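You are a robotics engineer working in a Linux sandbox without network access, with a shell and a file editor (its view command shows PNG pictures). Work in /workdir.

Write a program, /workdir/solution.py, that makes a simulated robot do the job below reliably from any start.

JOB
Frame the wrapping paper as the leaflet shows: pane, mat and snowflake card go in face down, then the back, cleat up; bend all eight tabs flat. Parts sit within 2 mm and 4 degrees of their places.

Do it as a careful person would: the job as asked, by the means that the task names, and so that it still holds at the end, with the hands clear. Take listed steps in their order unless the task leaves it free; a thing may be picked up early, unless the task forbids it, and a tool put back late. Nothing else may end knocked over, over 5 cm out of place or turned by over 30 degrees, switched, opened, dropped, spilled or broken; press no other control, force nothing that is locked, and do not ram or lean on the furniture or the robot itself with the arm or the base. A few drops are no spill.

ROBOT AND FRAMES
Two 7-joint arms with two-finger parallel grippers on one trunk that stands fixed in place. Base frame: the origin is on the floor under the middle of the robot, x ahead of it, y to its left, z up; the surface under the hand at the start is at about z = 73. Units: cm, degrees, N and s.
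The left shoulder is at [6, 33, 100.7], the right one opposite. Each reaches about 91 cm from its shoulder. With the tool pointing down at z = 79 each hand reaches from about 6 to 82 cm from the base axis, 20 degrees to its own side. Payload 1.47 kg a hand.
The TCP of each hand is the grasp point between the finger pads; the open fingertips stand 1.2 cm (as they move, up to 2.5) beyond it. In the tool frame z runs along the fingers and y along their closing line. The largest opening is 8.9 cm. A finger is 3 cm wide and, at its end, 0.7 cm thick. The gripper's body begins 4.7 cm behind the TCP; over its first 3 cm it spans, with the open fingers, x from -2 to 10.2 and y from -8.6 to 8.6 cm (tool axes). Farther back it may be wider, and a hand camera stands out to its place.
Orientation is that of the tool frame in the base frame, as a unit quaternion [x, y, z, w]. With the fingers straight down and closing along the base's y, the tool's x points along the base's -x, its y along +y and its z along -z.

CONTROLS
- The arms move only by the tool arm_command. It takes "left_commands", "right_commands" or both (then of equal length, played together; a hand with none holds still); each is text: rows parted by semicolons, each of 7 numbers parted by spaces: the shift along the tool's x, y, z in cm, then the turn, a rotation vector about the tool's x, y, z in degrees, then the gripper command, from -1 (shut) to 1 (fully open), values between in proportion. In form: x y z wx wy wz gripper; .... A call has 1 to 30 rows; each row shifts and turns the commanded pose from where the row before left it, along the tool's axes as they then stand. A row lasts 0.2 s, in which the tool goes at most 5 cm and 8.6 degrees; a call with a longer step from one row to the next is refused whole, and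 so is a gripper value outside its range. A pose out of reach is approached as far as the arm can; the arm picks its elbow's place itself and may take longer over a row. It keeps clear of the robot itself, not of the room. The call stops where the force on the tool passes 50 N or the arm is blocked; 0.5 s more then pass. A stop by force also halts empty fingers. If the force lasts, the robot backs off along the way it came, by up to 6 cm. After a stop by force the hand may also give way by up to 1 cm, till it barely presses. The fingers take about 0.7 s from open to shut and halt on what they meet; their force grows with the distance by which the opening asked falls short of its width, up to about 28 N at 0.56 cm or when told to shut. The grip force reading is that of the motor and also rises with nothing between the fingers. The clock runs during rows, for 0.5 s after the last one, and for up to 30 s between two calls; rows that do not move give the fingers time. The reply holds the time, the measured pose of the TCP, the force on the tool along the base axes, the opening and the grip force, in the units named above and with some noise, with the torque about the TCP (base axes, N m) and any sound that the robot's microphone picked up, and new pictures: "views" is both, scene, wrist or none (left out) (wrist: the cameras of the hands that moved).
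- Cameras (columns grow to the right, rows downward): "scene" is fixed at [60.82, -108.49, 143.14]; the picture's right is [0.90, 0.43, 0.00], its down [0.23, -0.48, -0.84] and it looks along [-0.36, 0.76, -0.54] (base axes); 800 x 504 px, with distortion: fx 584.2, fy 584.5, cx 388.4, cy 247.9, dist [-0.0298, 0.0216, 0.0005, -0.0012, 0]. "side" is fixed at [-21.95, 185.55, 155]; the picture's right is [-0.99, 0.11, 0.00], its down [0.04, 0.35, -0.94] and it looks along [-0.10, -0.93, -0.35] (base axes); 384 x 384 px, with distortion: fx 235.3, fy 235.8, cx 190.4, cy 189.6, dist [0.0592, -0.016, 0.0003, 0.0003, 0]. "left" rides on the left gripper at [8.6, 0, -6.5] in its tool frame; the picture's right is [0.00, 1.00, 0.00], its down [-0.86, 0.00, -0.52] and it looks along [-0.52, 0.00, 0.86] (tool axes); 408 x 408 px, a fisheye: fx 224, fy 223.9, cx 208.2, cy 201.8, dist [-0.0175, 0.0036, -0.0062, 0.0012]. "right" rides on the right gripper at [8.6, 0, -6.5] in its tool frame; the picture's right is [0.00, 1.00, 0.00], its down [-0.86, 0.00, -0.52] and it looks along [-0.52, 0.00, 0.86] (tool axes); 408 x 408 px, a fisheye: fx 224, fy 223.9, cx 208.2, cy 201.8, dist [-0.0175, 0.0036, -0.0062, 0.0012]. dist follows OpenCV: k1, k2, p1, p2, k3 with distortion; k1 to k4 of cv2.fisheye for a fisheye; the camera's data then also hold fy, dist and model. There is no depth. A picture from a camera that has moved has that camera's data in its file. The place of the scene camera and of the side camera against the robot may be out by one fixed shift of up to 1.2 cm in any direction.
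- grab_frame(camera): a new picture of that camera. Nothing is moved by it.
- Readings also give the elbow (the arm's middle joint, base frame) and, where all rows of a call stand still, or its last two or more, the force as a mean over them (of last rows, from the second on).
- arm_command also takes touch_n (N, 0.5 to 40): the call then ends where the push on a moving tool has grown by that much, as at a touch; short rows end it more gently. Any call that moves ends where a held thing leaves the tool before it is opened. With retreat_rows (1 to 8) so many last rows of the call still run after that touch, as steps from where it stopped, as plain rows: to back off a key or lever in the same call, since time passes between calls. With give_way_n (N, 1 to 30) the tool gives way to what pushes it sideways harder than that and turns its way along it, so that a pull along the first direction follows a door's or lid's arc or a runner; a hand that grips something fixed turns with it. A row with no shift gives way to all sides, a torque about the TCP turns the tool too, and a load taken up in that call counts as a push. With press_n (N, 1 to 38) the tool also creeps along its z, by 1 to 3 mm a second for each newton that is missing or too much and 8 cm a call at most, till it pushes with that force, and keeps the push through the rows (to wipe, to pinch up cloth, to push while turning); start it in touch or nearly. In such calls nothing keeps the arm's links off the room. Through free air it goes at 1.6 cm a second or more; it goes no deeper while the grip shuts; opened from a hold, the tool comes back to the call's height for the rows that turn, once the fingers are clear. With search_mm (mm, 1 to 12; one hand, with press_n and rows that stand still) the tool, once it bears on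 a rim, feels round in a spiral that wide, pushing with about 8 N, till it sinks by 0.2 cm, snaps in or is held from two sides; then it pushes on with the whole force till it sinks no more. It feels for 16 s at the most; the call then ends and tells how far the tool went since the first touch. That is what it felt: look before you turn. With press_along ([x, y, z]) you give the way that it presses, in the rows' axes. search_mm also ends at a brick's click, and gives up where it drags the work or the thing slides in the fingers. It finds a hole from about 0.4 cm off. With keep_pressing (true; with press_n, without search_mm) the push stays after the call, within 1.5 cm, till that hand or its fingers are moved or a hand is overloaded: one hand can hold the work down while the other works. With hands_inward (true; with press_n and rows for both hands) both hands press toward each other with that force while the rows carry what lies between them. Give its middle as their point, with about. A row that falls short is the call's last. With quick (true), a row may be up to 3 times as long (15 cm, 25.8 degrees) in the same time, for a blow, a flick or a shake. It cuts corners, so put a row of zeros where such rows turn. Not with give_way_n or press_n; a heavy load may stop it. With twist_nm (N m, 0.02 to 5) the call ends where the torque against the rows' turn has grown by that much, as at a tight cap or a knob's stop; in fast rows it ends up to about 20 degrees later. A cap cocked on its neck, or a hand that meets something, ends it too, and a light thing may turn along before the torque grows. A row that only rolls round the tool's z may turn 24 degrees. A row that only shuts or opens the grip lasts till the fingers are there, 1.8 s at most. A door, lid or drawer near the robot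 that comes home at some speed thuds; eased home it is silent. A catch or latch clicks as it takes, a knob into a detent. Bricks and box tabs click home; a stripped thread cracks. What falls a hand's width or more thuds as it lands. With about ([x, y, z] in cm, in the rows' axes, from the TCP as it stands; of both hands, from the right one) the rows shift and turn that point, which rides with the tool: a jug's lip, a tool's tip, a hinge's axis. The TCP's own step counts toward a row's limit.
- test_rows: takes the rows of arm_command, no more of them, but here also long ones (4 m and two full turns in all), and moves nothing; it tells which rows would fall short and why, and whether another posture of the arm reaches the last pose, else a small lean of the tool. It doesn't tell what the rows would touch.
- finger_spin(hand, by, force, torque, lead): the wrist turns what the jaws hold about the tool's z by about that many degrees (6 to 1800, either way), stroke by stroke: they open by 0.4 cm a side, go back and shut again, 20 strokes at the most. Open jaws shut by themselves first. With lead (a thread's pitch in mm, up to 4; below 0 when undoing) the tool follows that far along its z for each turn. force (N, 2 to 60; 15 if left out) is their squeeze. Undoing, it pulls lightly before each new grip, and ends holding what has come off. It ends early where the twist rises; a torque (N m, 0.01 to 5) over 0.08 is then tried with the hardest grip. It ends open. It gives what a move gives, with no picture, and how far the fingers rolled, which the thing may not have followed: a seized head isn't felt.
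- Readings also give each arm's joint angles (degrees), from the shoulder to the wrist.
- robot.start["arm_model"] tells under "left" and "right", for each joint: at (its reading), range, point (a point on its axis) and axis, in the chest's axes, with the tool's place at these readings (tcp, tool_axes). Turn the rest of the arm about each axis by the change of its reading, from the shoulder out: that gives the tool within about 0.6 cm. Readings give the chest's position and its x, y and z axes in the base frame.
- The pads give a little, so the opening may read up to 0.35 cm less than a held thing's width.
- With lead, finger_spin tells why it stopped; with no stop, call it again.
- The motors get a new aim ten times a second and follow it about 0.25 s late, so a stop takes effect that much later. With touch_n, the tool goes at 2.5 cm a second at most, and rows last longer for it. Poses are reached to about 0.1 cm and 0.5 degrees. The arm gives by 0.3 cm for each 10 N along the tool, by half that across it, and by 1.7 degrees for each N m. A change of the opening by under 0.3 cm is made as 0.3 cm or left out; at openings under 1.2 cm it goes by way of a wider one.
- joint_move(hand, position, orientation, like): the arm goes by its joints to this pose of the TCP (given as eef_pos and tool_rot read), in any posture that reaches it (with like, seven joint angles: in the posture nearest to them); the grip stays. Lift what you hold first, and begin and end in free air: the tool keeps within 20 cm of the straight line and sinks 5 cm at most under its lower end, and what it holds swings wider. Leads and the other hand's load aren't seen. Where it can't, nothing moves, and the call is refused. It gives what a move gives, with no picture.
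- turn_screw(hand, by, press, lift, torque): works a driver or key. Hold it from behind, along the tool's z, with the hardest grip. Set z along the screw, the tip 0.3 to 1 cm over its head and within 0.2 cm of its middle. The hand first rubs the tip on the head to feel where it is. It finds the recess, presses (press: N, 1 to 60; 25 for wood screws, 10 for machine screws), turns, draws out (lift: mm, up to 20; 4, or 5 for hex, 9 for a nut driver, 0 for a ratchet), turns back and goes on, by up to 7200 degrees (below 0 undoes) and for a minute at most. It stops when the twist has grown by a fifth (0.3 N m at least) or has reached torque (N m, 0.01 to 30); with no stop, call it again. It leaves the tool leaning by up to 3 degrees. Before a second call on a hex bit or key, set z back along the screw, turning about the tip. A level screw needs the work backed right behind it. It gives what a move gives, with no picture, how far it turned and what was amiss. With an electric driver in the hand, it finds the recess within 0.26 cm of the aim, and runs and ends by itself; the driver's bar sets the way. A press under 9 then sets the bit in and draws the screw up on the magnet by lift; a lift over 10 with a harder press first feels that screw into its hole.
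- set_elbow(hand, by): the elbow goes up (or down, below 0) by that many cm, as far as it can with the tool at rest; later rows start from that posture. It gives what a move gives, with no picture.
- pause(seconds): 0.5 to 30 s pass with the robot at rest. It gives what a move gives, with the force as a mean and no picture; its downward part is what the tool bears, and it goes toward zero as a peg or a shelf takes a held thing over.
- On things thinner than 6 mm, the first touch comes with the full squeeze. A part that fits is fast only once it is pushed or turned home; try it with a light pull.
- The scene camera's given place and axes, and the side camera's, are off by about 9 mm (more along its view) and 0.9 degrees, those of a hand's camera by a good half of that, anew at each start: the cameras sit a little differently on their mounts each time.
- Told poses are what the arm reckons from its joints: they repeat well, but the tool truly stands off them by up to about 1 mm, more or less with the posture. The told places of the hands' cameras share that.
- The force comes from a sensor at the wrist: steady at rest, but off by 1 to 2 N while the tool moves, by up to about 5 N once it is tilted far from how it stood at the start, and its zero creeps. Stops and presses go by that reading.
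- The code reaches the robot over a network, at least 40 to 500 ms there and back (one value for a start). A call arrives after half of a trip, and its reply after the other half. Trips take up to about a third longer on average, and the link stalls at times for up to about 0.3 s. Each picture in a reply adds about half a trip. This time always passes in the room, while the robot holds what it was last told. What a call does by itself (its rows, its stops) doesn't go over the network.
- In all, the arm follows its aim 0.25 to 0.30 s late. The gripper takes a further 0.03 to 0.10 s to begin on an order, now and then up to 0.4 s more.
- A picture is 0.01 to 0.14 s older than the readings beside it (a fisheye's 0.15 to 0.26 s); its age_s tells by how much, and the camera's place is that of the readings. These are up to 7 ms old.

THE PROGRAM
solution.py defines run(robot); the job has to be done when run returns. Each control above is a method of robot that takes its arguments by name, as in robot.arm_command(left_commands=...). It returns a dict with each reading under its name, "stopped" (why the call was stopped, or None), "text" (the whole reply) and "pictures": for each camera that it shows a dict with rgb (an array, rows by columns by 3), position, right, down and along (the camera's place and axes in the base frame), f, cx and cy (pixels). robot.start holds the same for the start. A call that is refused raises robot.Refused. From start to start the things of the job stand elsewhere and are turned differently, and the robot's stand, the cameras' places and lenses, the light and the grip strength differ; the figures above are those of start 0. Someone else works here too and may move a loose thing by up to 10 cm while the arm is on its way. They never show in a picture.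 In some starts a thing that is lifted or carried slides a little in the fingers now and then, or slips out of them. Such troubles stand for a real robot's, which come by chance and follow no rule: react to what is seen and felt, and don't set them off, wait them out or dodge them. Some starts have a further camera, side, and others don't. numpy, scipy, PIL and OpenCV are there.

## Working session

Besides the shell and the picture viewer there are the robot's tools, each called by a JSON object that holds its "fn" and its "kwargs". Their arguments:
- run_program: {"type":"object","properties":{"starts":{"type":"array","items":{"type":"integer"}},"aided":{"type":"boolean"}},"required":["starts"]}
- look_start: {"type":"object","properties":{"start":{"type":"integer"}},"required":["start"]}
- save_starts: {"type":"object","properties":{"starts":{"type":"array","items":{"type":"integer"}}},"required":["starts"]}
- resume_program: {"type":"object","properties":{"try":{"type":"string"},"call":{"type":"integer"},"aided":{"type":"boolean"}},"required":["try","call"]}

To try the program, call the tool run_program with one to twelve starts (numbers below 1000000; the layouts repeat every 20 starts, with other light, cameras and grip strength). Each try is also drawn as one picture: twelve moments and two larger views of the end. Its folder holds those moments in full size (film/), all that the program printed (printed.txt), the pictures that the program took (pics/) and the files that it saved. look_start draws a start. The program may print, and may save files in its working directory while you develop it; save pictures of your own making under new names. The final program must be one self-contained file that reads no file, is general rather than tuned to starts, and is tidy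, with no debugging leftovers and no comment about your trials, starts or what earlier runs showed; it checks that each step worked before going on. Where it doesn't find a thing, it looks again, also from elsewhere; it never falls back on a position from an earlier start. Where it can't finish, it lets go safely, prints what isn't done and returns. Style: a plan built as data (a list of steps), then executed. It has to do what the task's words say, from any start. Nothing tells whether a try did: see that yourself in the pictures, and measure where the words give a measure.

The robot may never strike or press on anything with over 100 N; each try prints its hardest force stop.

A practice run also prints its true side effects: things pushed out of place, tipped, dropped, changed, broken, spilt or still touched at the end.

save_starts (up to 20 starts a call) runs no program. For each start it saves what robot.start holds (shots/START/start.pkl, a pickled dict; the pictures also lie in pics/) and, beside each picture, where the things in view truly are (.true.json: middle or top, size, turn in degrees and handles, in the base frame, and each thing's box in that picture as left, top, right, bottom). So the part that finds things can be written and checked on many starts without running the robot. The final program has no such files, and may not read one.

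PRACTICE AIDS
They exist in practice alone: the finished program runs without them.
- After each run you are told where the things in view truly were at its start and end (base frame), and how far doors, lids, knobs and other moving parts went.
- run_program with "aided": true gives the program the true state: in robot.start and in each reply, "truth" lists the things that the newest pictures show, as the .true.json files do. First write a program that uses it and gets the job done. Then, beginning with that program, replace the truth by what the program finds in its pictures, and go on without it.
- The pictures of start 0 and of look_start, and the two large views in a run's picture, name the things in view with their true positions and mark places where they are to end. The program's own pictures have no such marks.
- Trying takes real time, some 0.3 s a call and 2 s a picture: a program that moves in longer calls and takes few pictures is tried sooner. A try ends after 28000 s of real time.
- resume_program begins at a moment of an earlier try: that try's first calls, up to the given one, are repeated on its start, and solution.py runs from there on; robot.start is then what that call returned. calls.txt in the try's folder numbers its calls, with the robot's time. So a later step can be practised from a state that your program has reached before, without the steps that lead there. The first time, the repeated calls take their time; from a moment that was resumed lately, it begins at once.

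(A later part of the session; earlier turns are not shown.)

View /workdir/v/all_scene.png

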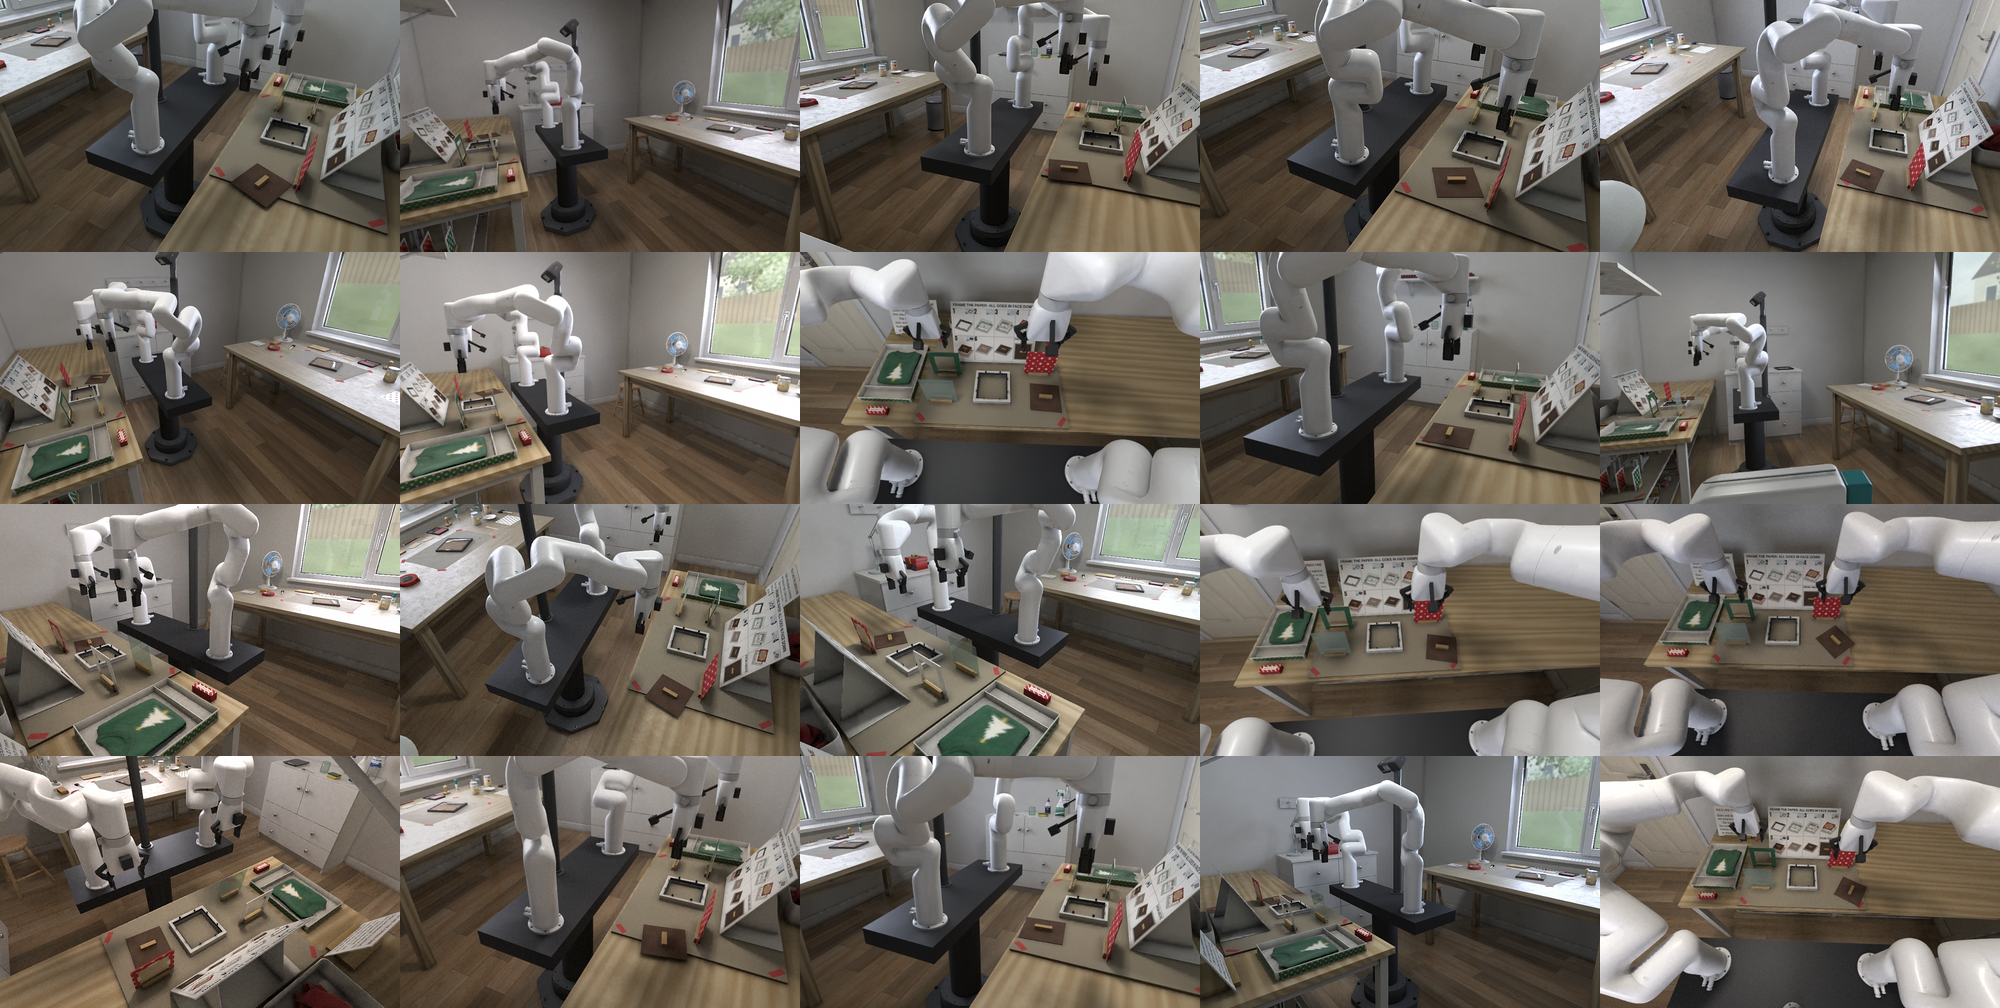

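View /workdir/v/all_right.png

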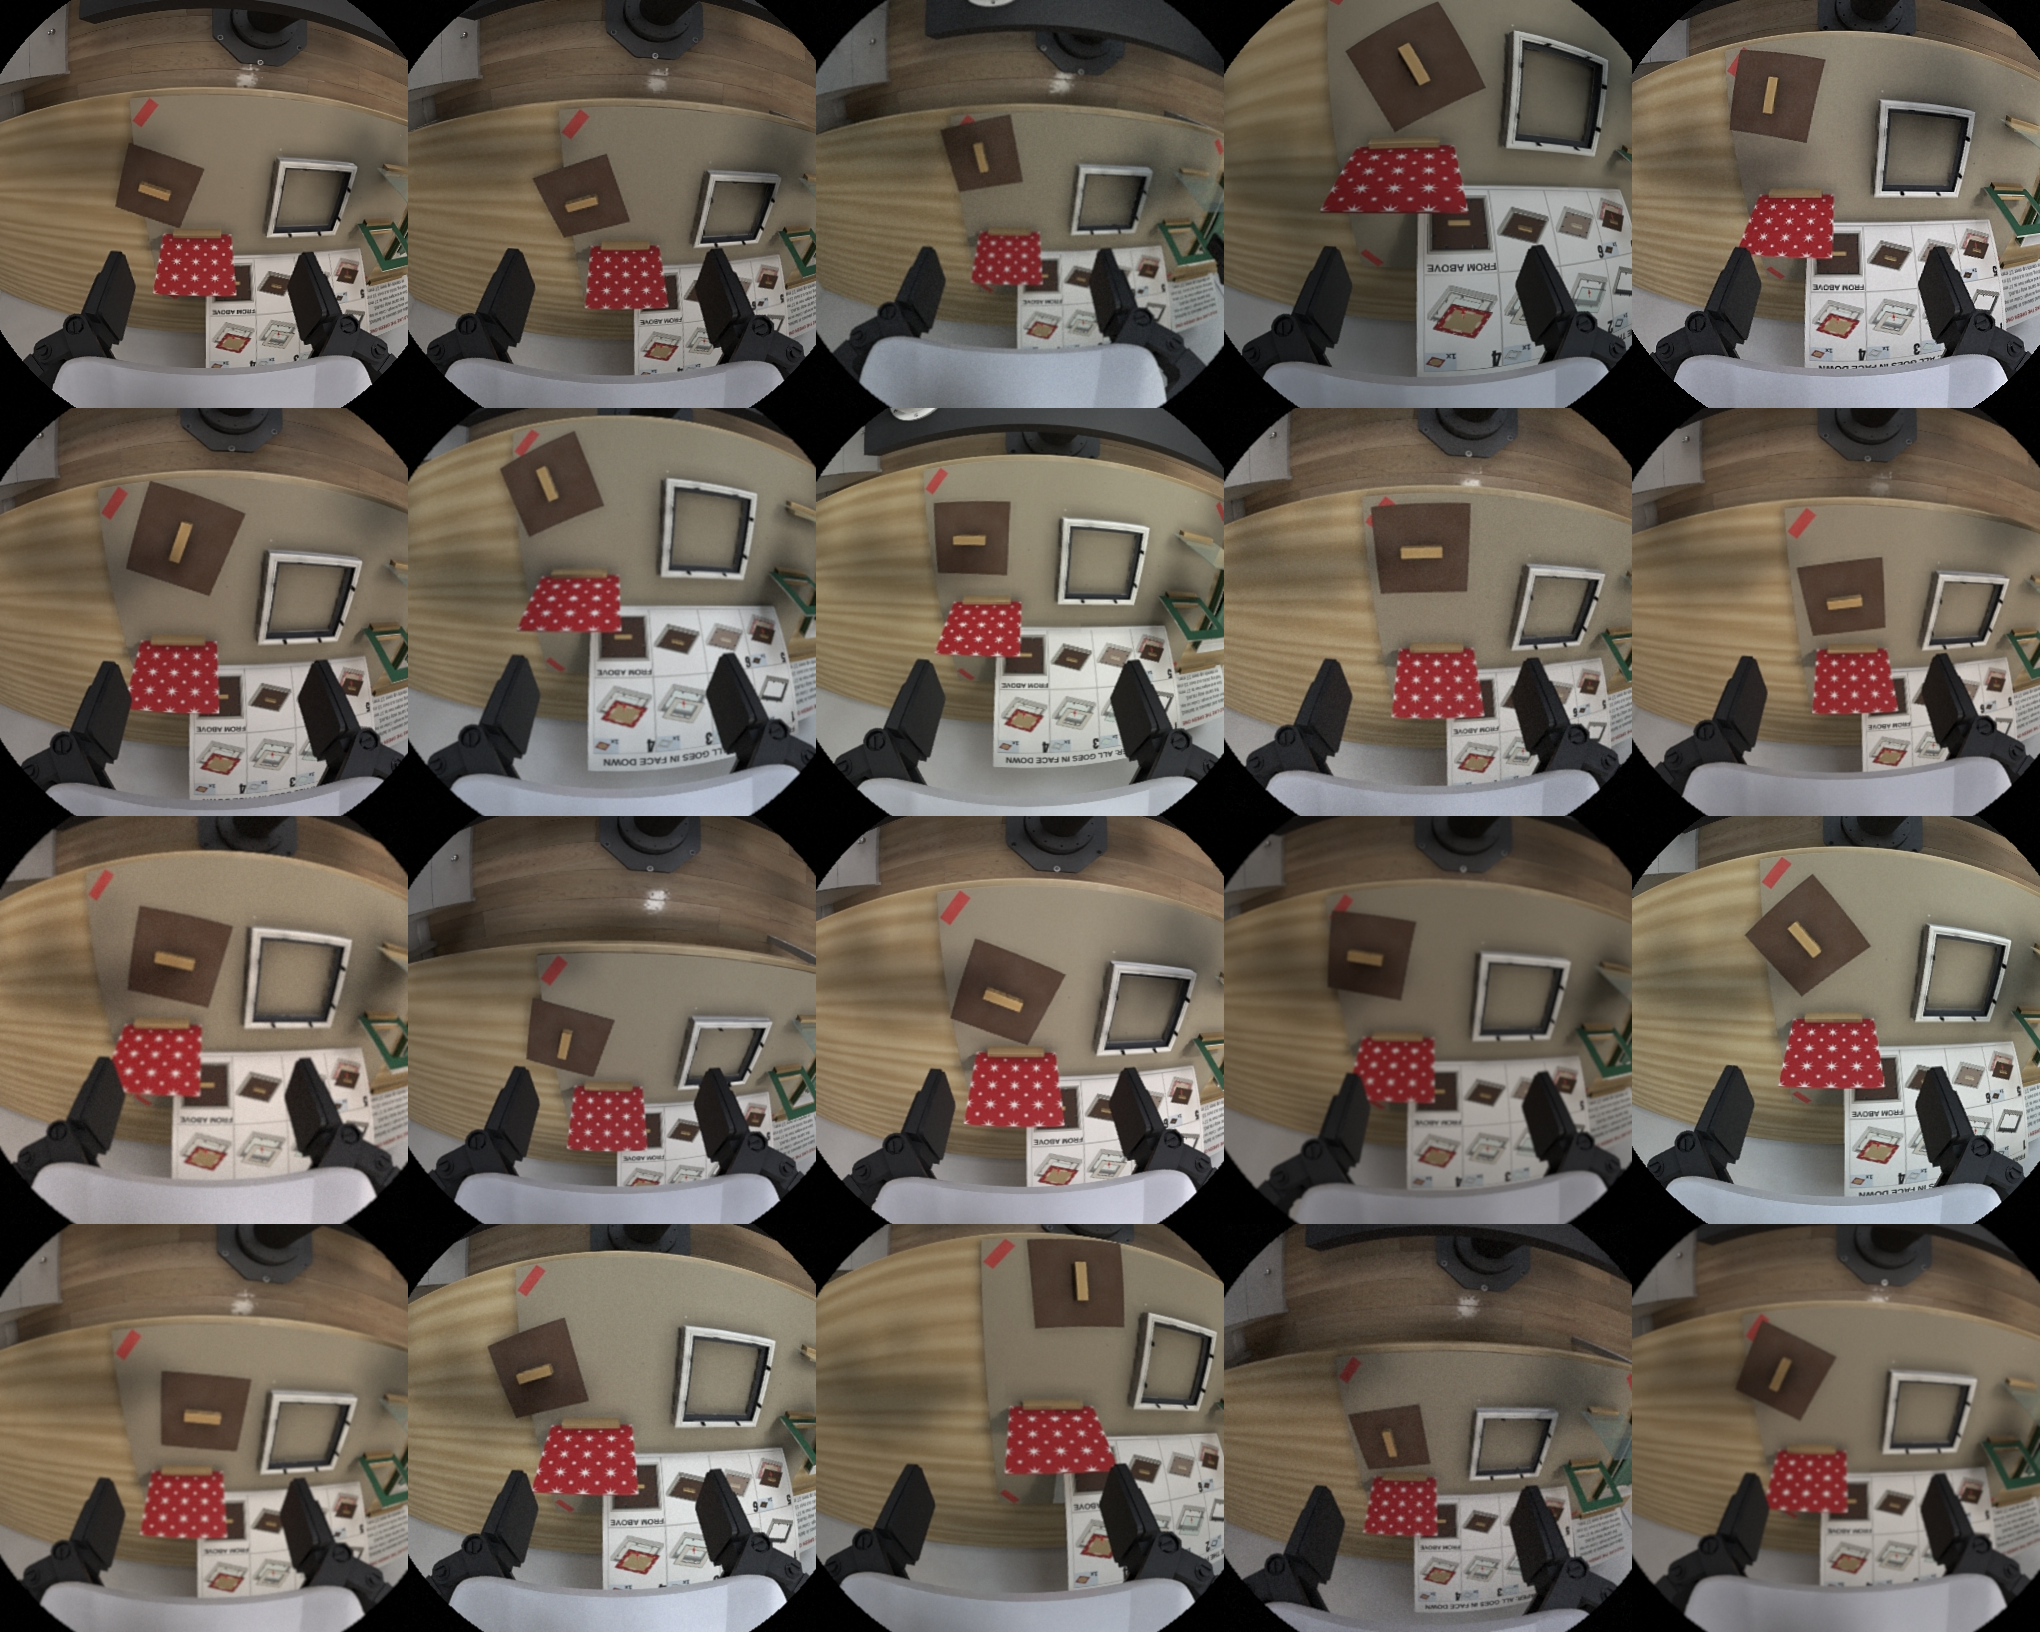

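{"fn": "look_start", "kwargs": {"start": 7}}

```text
time: 0.0
left_eef_pos: [46.22, 25.12, 99.61]
left_tool_rot: [0.001, 1.0, 0.002, 0.002]
left_force: [0.0, 0.0, 0.0]
left_ft_torque: [0.0, 0.0, 0.0]
left_gripper_width: 8.88
left_grip_force: 0.0
left_joint angles: [79.0, -26.6, -58.4, 124.2, -24.0, 72.0, -148.8]
left_elbow: [8.31, 44.31, 128.09]
right_eef_pos: [37.02, -12.83, 108.93]
right_tool_rot: [0.0, 1.0, 0.0, 0.0]
right_force: [0.0, 0.0, 0.0]
right_ft_torque: [0.0, 0.0, 0.0]
right_gripper_width: 8.88
right_grip_force: 0.0
right_joint angles: [59.9, -22.7, -21.3, 117.5, -8.1, 83.9, -139.1]
right_elbow: [4.31, -39.79, 129.6]
chest position: [-0.01, 0.0, 100.7]
chest axes: [[1.0, 0.0004, 0.0], [-0.0004, 1.0, 0.0], [0.0, 0.0, 1.0]]
head pan, tilt: [1.4, 56.1]
pictures: runs/002_start7/pics/000_scene.png, runs/002_start7/pics/000_right.png, runs/002_start7/pics/000_left.png, runs/002_start7/pics/000_side.png
```

```bash
mkdir -p /workdir/dev; cd /workdir/dev; cat > lib0.py <<'E'
import numpy as np, pickle, time
from scipy.spatial.transform import Rotation as Rot

def Rx(d): return Rot.from_euler('x', d, degrees=True).as_matrix()
def Ry(d): return Rot.from_euler('y', d, degrees=True).as_matrix()
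def Rz(d): return Rot.from_euler('z', d, degrees=True).as_matrix()
DOWN = np.diag([-1., 1., -1.])

class Bot:
    def __init__(s, robot):
        s.r = robot; s.last = robot.start; s.grip = {'left': 1., 'right': 1.}; s.log = []
        for h in s.grip: s.grip[h] = float(np.clip(s.last[h+'_gripper_width']/8.9*2-1, -1, 1))
    def pose(s, h):
        return np.array(s.last[h+'_eef_pos'], float), Rot.from_quat(s.last[h+'_tool_rot']).as_matrix()
    def rows(s, p0, R0, way, g, step=4., turn=7.):
        out = []
        for p1, R1 in way:
            p1 = np.array(p1, float)
            w = Rot.from_matrix(R0.T @ R1).as_rotvec()
            n = max(1, int(np.ceil(max(np.linalg.norm(p1-p0)/step, np.degrees(np.linalg.norm(w))/turn))))
            for i in range(n):
                R = R0 @ Rot.from_rotvec(w*i/n).as_matrix()
                out.append(list(R.T @ (p1-p0)/n) + list(np.degrees(w)/n) + [g])
            p0, R0 = p1, R1
        return out
    def txt(s, rows): return '; '.join(' '.join('%.4f' % v for v in r) for r in rows)
    def go(s, h, p, R=None, g=None, step=4., turn=7., way=None, **kw):
        p0, R0 = s.pose(h)
        if g is not None: s.grip[h] = g
        rows = s.rows(p0, R0, (way or []) + [(p, R0 if R is None else R)], s.grip[h], step, turn)
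        for i in range(0, len(rows), 30):
            s.last = s.r.arm_command(**{h+'_commands': s.txt(rows[i:i+30])}, **kw)
            if s.last['stopped']: break
        p1, R1 = s.pose(h)
        print(h, 'go', np.round(p, 2), 'err', np.round(p1-p, 2), 'ang %.2f' % np.degrees(Rot.from_matrix(R1.T @ (R0 if R is None else R)).magnitude()), 'F', s.last[h+'_force'], 'w', s.last[h+'_gripper_width'], 'q', s.last[h+'_joint angles'], s.last['stopped'] or '')
        return s.last
    def fingers(s, h, g, n=3):
        s.grip[h] = g
        s.last = s.r.arm_command(**{h+'_commands': s.txt([[0]*6+[g]]*n)})
        print(h, 'fingers', g, s.last[h+'_gripper_width'], s.last[h+'_grip_force'], s.last[h+'_force'])
    def shot(s, cam, tag=''):
        rep = s.r.grab_frame(camera=cam)
        d = dict(rep['pictures'][cam]); d['tag'] = tag; d['cam'] = cam
        d['read'] = {k: v for k, v in s.last.items() if k not in ('pictures', 'text', 'arm_model', 'truth')}
        d['truth'] = rep.get('truth')
        s.log.append(d)
        return d
    def truth(s, rep=None):
        t = (rep or s.r.start)['truth']
        if isinstance(t, dict): t = t['things']
        return {x['name']: x for x in t}
    def save(s): pickle.dump(s.log, open('shots.pkl', 'wb'))
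E
cat > e1.py <<'E'
def run(robot):
    b = Bot(robot)
    print(type(robot.start['truth']), list(robot.start.keys()))
    T = b.truth()
    f = np.array(T['white picture frame']['centre'])
    b.go('right', [40, -35, 105], DOWN)
    b.go('left', [f[0]+6, f[1]+10, 104], Ry(-20) @ DOWN)
    rep = robot.grab_frame(camera='left'); print(rep.keys()); print(rep['text'])
    b.go('left', [f[0]+14, f[1]+10, 100], Ry(-10) @ DOWN); b.shot('left')
    b.go('left', [f[0]+14, f[1]-10, 100], Ry(-10) @ DOWN); b.shot('left')
    b.go('left', [f[0]+12, f[1]-10, 88], Ry(-10) @ DOWN); b.shot('left')
    b.go('left', [f[0]+12, f[1]+3, 88], Ry(-10) @ DOWN); b.shot('left')
    b.go('left', [f[0]+5, f[1], 86], DOWN); b.shot('left')
    b.go('left', [f[0]+5, f[1], 81], DOWN); b.shot('left')
    b.go('left', [f[0]+5, f[1]-5, 81], DOWN); b.shot('left')
    b.go('left', [f[0]-5, f[1], 92], Rz(90) @ DOWN); b.shot('left')
    b.fingers('left', -1)
    b.shot('left'); b.shot('scene')
    b.go('right', [f[0]-5, f[1]-22, 92], Rz(90) @ Ry(-55) @ DOWN); b.shot('right')
    b.fingers('left', -.7); b.shot('right')
    b.fingers('left', 1); b.shot('right')
    b.save()
E
cat lib0.py e1.py > ../solution.py
```

```text
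(no output)
```

{"fn": "run_program", "kwargs": {"starts": [0], "aided": true}}

```text
start 0: the program ran to its end; ended at 29 s after 28 calls; force stops 0; side effects: none; picture: runs/003_start0/film.png
truly, at the start (base frame, cm): clear pane middle [45.3, 20.0, 81.5], turned -90.0 degrees; green window mat middle [60.3, 20.0, 81.5], turned -90.0 degrees; snowflake paper card middle [62.3, -26.0, 81.5], turned -90.0 degrees; cleated frame back middle [50.6, -33.7, 74.7], turned 68.0 degrees; lower left white frame tab middle [48.8, 4.4, 76.7], turned to 95.0 degrees (shut 0.0, open 100.0); upper left white frame tab middle [56.0, 4.4, 76.7], turned to 95.0 degrees (shut 0.0, open 100.0); white picture frame middle [52.4, -3.0, 75.0], turned -90.0 degrees; upper right white frame tab middle [56.0, -10.4, 76.7], turned to 95.0 degrees (shut 0.0, open 100.0); picture project board middle [60.4, -3.0, 75.1], turned -90.0 degrees; picture leaflet middle [77.5, -3.0, 87.2], turned -90.0 degrees; peppermint box middle [38.0, 48.0, 74.4], turned -180.0 degrees; shirt gift box middle [60.2, 46.5, 74.7], turned -90.0 degrees
truly, at the end (base frame, cm): clear pane middle [45.3, 20.0, 81.5], turned -90.0 degrees; green window mat middle [60.3, 20.0, 81.5], turned -90.0 degrees; snowflake paper card middle [62.3, -26.0, 81.5], turned -90.0 degrees; cleated frame back middle [50.6, -33.7, 74.7], turned 68.0 degrees; lower left white frame tab middle [48.8, 4.4, 76.7], turned to 95.0 degrees (shut 0.0, open 100.0); white picture frame middle [52.4, -3.0, 75.0], turned -90.0 degrees; upper right white frame tab middle [56.0, -10.4, 76.7], turned to 95.0 degrees (shut 0.0, open 100.0); upper left white frame tab middle [56.0, 4.4, 76.7], turned to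 95.0 degrees (shut 0.0, open 100.0); far right white frame tab middle [59.8, -6.6, 76.7], turned to 95.0 degrees (shut 0.0, open 100.0); picture project board middle [60.4, -3.0, 75.1], turned -90.0 degrees; picture leaflet middle [77.5, -3.0, 87.2], turned -90.0 degrees
truly, parts that move: lower left white frame tab turns from 0 (shut) to 100 (open) degrees: 95 at the start, 95 to 95 on the way, 95 at the end; upper left white frame tab turns from 0 (shut) to 100 (open) degrees: 95 at the start, 95 to 95 on the way, 95 at the end; upper right white frame tab turns from 0 (shut) to 100 (open) degrees: 95 at the start, 95 to 95 on the way, 95 at the end; near left white frame tab turns from 0 (shut) to 100 (open) degrees: 95 at the start, 95 to 95 on the way, 95 at the end; near right white frame tab turns from 0 (shut) to 100 (open) degrees: 95 at the start, 95 to 95 on the way, 95 at the end; lower right white frame tab turns from 0 (shut) to 100 (open) degrees: 95 at the start, 95 to 95 on the way, 95 at the end; far right white frame tab turns from 0 (shut) to 100 (open) degrees: 95 at the start, 95 to 95 on the way, 95 at the end; far left white frame tab turns from 0 (shut) to 100 (open) degrees: 95 at the start, 95 to 95 on the way, 95 at the end
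<class 'list'> ['stopped', 'text', 'time', 'left_eef_pos', 'left_tool_rot', 'left_force', 'left_ft_torque', 'left_gripper_width', 'left_grip_force', 'left_joint angles', 'left_elbow', 'right_eef_pos', 'right_tool_rot', 'right_force', 'right_ft_torque', 'right_gripper_width', 'right_grip_force', 'right_joint angles', 'right_elbow', 'chest position', 'chest axes', 'truth', 'pictures', 'arm_model']
right go [ 40 -35 105] err [-0.04 -0.12 -0.01] ang 0.16 F [0.0, 0.3, 0.1] w 8.89 q [67.1, -49.0, -47.6, 126.6, -33.9, 91.0, -149.4] 
left go [ 58.4   7.  104. ] err [ 0.04 -0.01 -0.04] ang 0.32 F [-0.1, 0.2, 0.0] w 8.89 q [39.5, 7.6, -10.7, 101.8, -10.0, 53.7, -145.9] 
dict_keys(['stopped', 'text', 'taken', 'truth', 'pictures'])
taken
left go [ 66.4   7.  100. ] err [-0.01 -0.09  0.15] ang 0.34 F [0.0, -0.1, 0.5] w 8.89 q [31.4, 30.4, -9.5, 72.9, 0.7, 67.8, -156.9] 
left go [ 66.4 -13.  100. ] err [-0.18  6.57 -0.06] ang 0.39 F [-0.2, -0.2, -0.3] w 8.89 q [36.6, 60.0, -6.6, 22.3, -0.1, 89.5, -146.5] 
left go [ 64.4 -13.   88. ] err [0.06 0.01 0.08] ang 0.36 F [-0.2, 0.1, -0.6] w 8.89 q [42.3, 62.2, -6.4, 38.0, -0.5, 71.9, -140.1] 
left go [64.4  0.  88. ] err [ 0.   -0.06  0.04] ang 0.16 F [0.0, 0.1, -0.1] w 8.89 q [37.3, 38.1, -8.6, 80.4, 0.2, 53.2, -149.3] 
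left go [57.4 -3.  86. ] err [ 0.09 -0.01  0.05] ang 0.16 F [0.3, 0.4, 0.0] w 8.89 q [38.3, 36.6, -4.5, 83.5, 3.2, 60.0, -147.0] 
left go [57.4 -3.  81. ] err [-0.01 -0.01 -0.09] ang 0.47 F [0.1, 0.0, -0.1] w 8.89 q [37.9, 40.6, -3.8, 85.5, 3.0, 54.2, -146.3] 
left go [57.4 -8.  81. ] err [-0.08  0.01  0.02] ang 0.16 F [0.6, 0.3, 0.0] w 8.89 q [41.5, 46.5, -4.3, 75.3, 3.8, 58.2, -143.5] 
left go [47.4 -3.  92. ] err [ 0.01  0.03 -0.03] ang 0.30 F [-0.1, 0.3, -0.2] w 8.89 q [60.0, 18.3, -21.4, 102.9, 7.5, 60.0, -54.3] 
left fingers -1 0.0 21.7 [-0.1, 0.1, -0.1]
right go [ 47.4 -25.   92. ] err [-3.14 -4.16  5.62] ang 43.99 F [-1.2, 0.0, 0.2] w 8.89 q [95.1, -115.6, -55.5, 138.2, -71.2, 99.6, -175.3] 
left fingers -0.7 1.29 0.1 [0.1, 0.1, 0.0]
left fingers 1 8.85 0.1 [-0.1, 0.1, 0.2]
```

```bash
cd /workdir; ls runs/003_start0 runs/003_start0/pics; cat > dev/mont.py <<'E'
import sys,pickle,glob
from PIL import Image, ImageDraw
def mont(ims,out,cols=2,scale=2):
    ims=[im.resize((int(im.width*scale),int(im.height*scale)),Image.LANCZOS) for im in ims]
    w=max(i.width for i in ims);h=max(i.height for i in ims)
    W=Image.new('RGB',(w*cols,h*((len(ims)+cols-1)//cols)))
    for k,im in enumerate(ims): W.paste(im,((k%cols)*w,(k//cols)*h))
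    W.save(out)
if __name__=='__main__':
    run=glob.glob(f'/workdir/runs/{sys.argv[1]}*')[0]
    L=pickle.load(open(run+'/shots.pkl','rb'))
    idx=[int(i) for i in sys.argv[2].split(',')] if sys.argv[2]!='all' else range(len(L))
    ims=[]
    for i in idx:
        im=Image.fromarray(L[i]['rgb']); ImageDraw.Draw(im).text((2,2),f"{i} {L[i]['tag']}",fill=(255,255,0)); ims.append(im)
    mont(ims,'/workdir/v/m.png',int(sys.argv[3]),float(sys.argv[4]))
E
python3 dev/mont.py 003 0,1,2,3 2 2; cp v/m.png v/m1.png; python3 dev/mont.py 003 4,5,6,7 2 2
```

```text
runs/003_start0:
calls.txt
film
film.png
pics
printed.txt
shots.pkl
solution.py

runs/003_start0/pics:
000_left.json
000_left.png
000_right.json
000_right.png
000_scene.json
000_scene.png
000_side.json
000_side.png
003_left.json
003_left.png
005_left.json
005_left.png
008_left.json
008_left.png
010_left.json
010_left.png
012_left.json
012_left.png
015_left.json
015_left.png
017_left.json
017_left.png
019_left.json
019_left.png
022_left.json
022_left.png
024_left.json
024_left.png
025_scene.json
025_scene.png
027_right.json
027_right.png
030_right.json
030_right.png
032_right.json
032_right.png
```

View /workdir/v/m1.png

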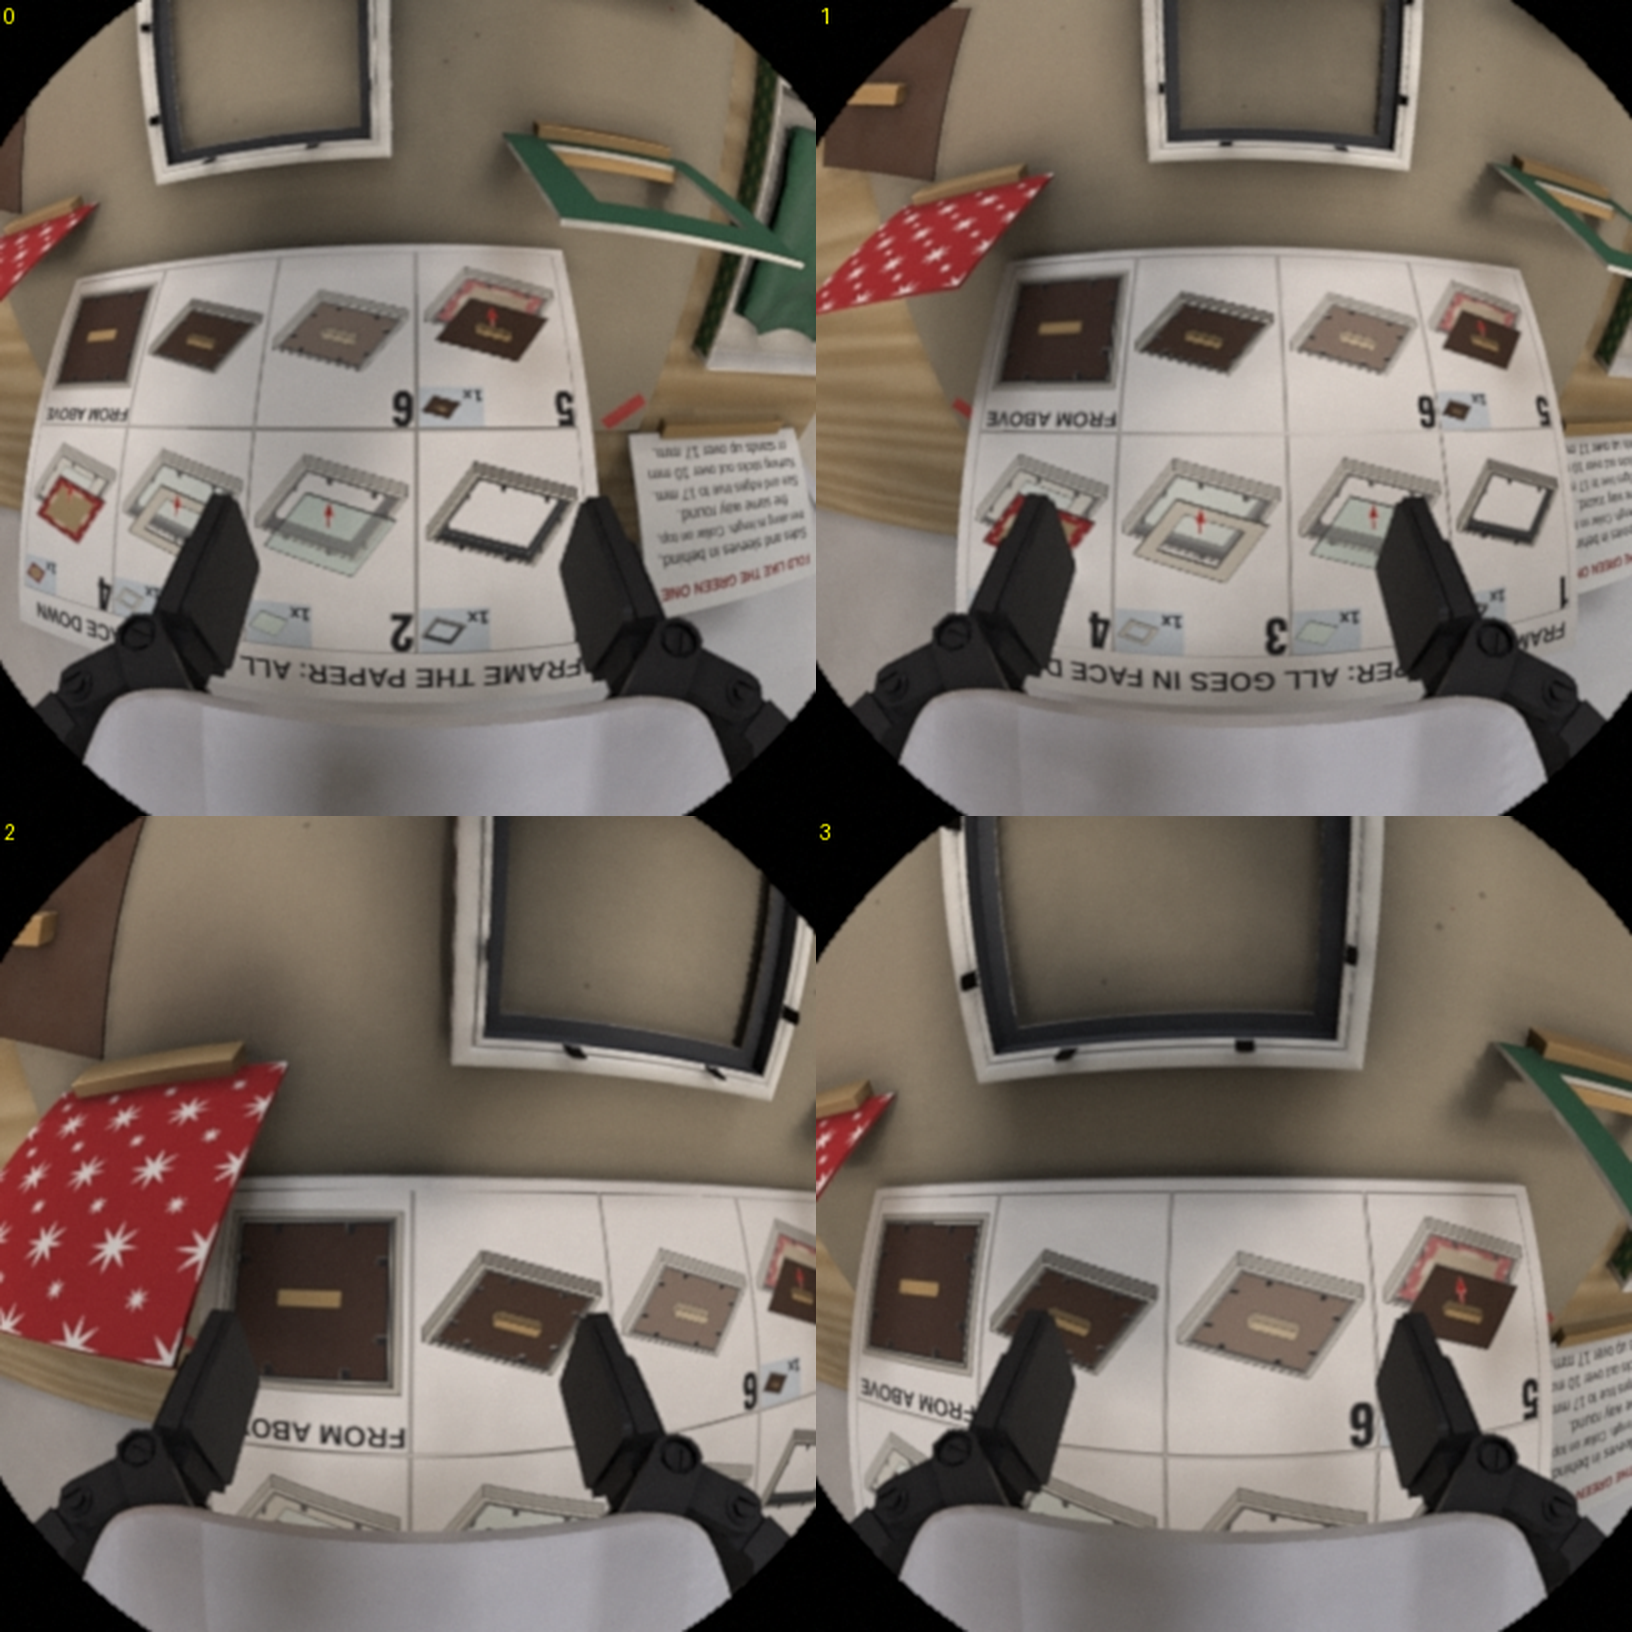

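View /workdir/v/m.png

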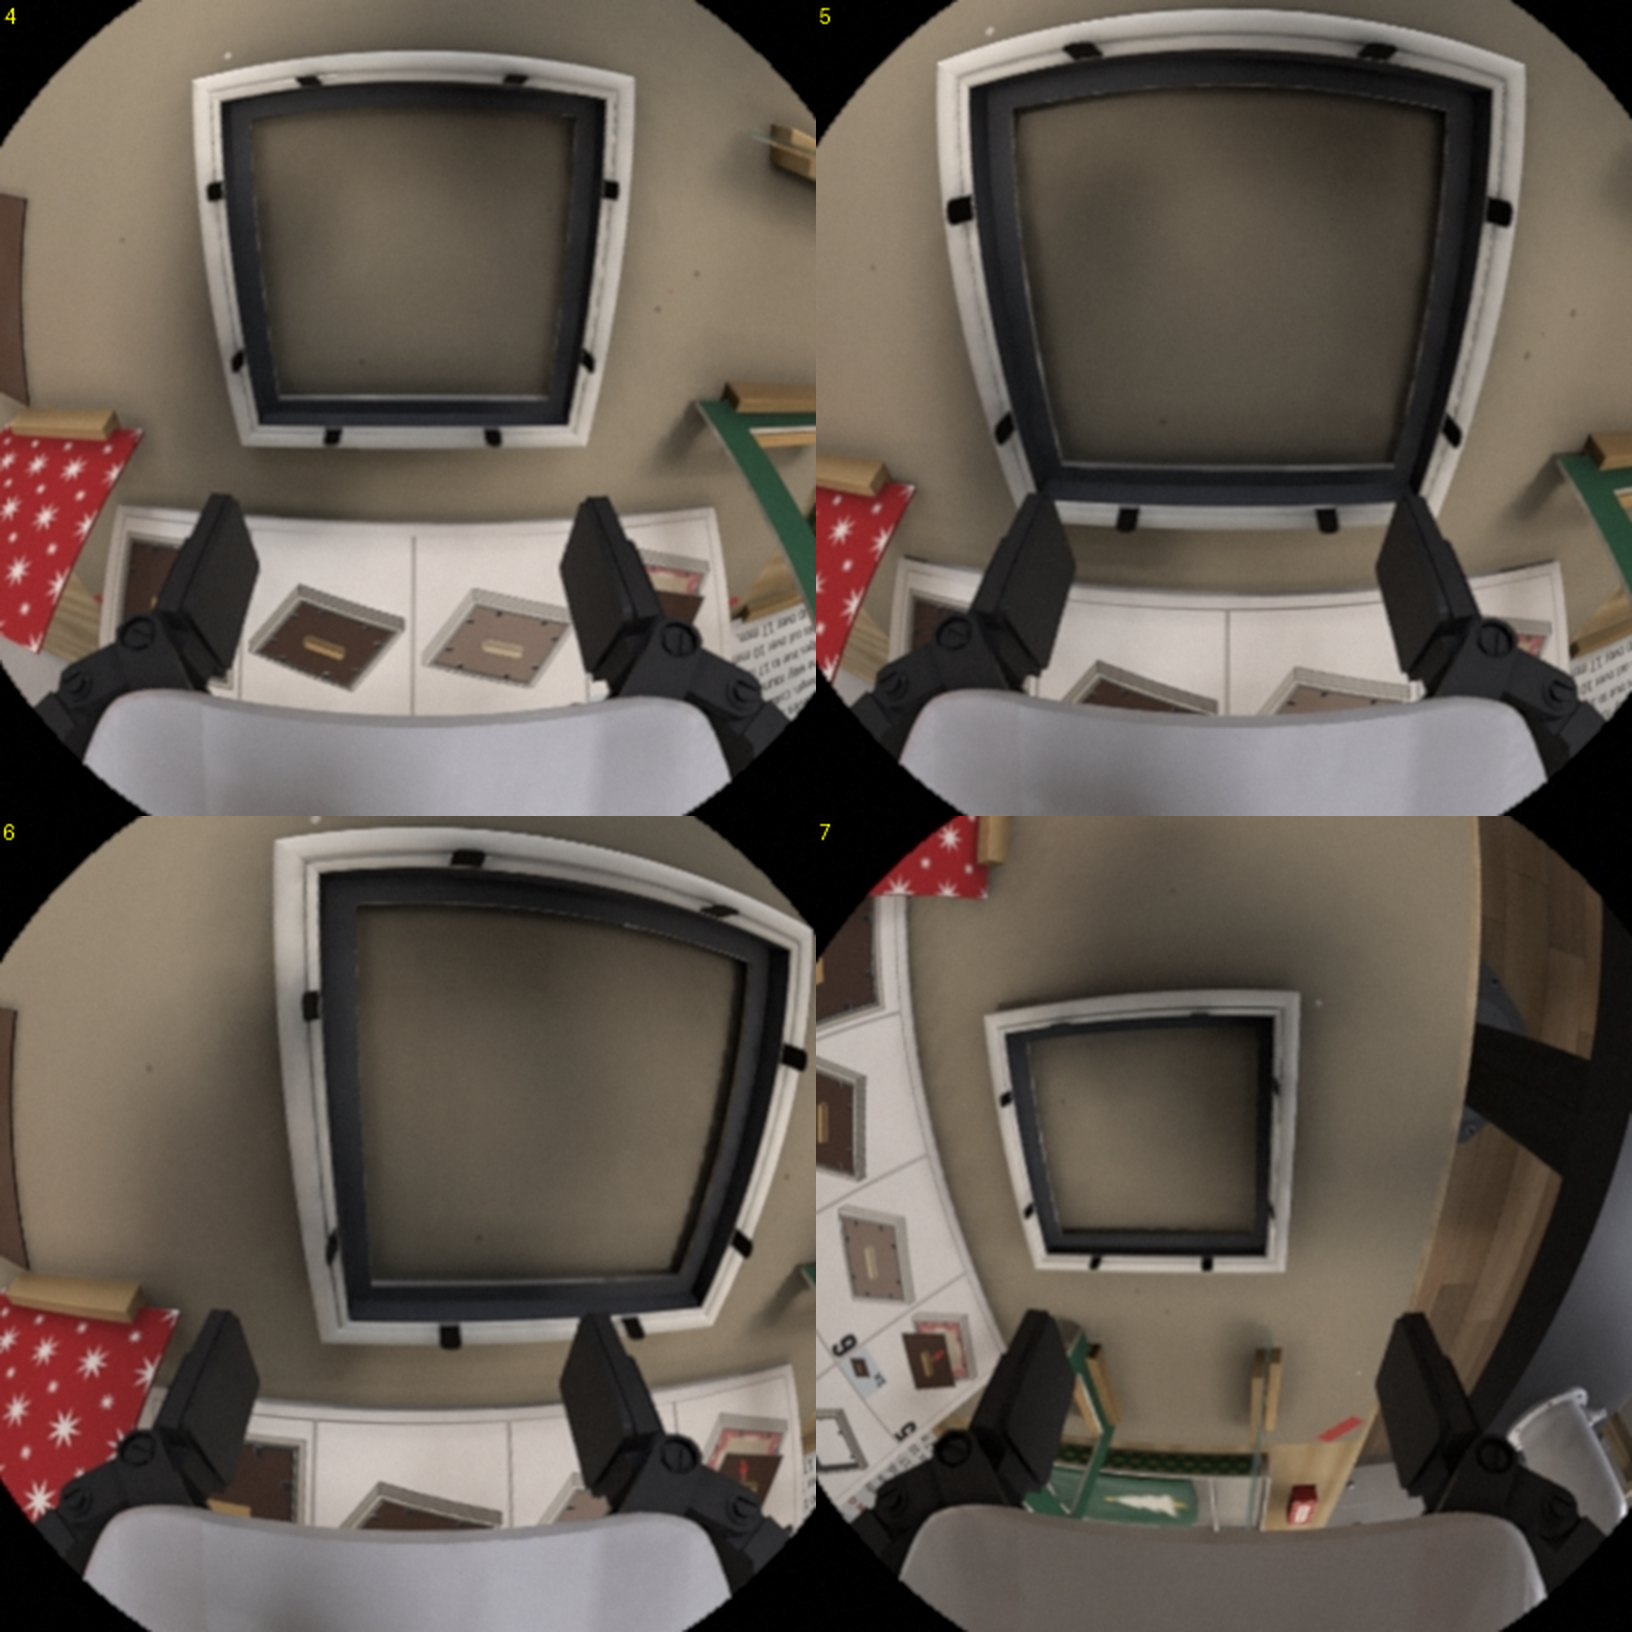

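```bash
cd /workdir; python3 - <<'E'
import pickle,sys
sys.path.insert(0,'dev')
from mont import mont
from PIL import Image
L=pickle.load(open('runs/003_start0/shots.pkl','rb'))
ims=[Image.fromarray(L[i]['rgb']) for i in (8,10,12)]
ims.append(Image.fromarray(L[9]['rgb']).crop((440,20,644,224)).resize((408,408),Image.LANCZOS))
mont(ims,'v/m.png',2,1.5)
E
```

```text
(no output)
```

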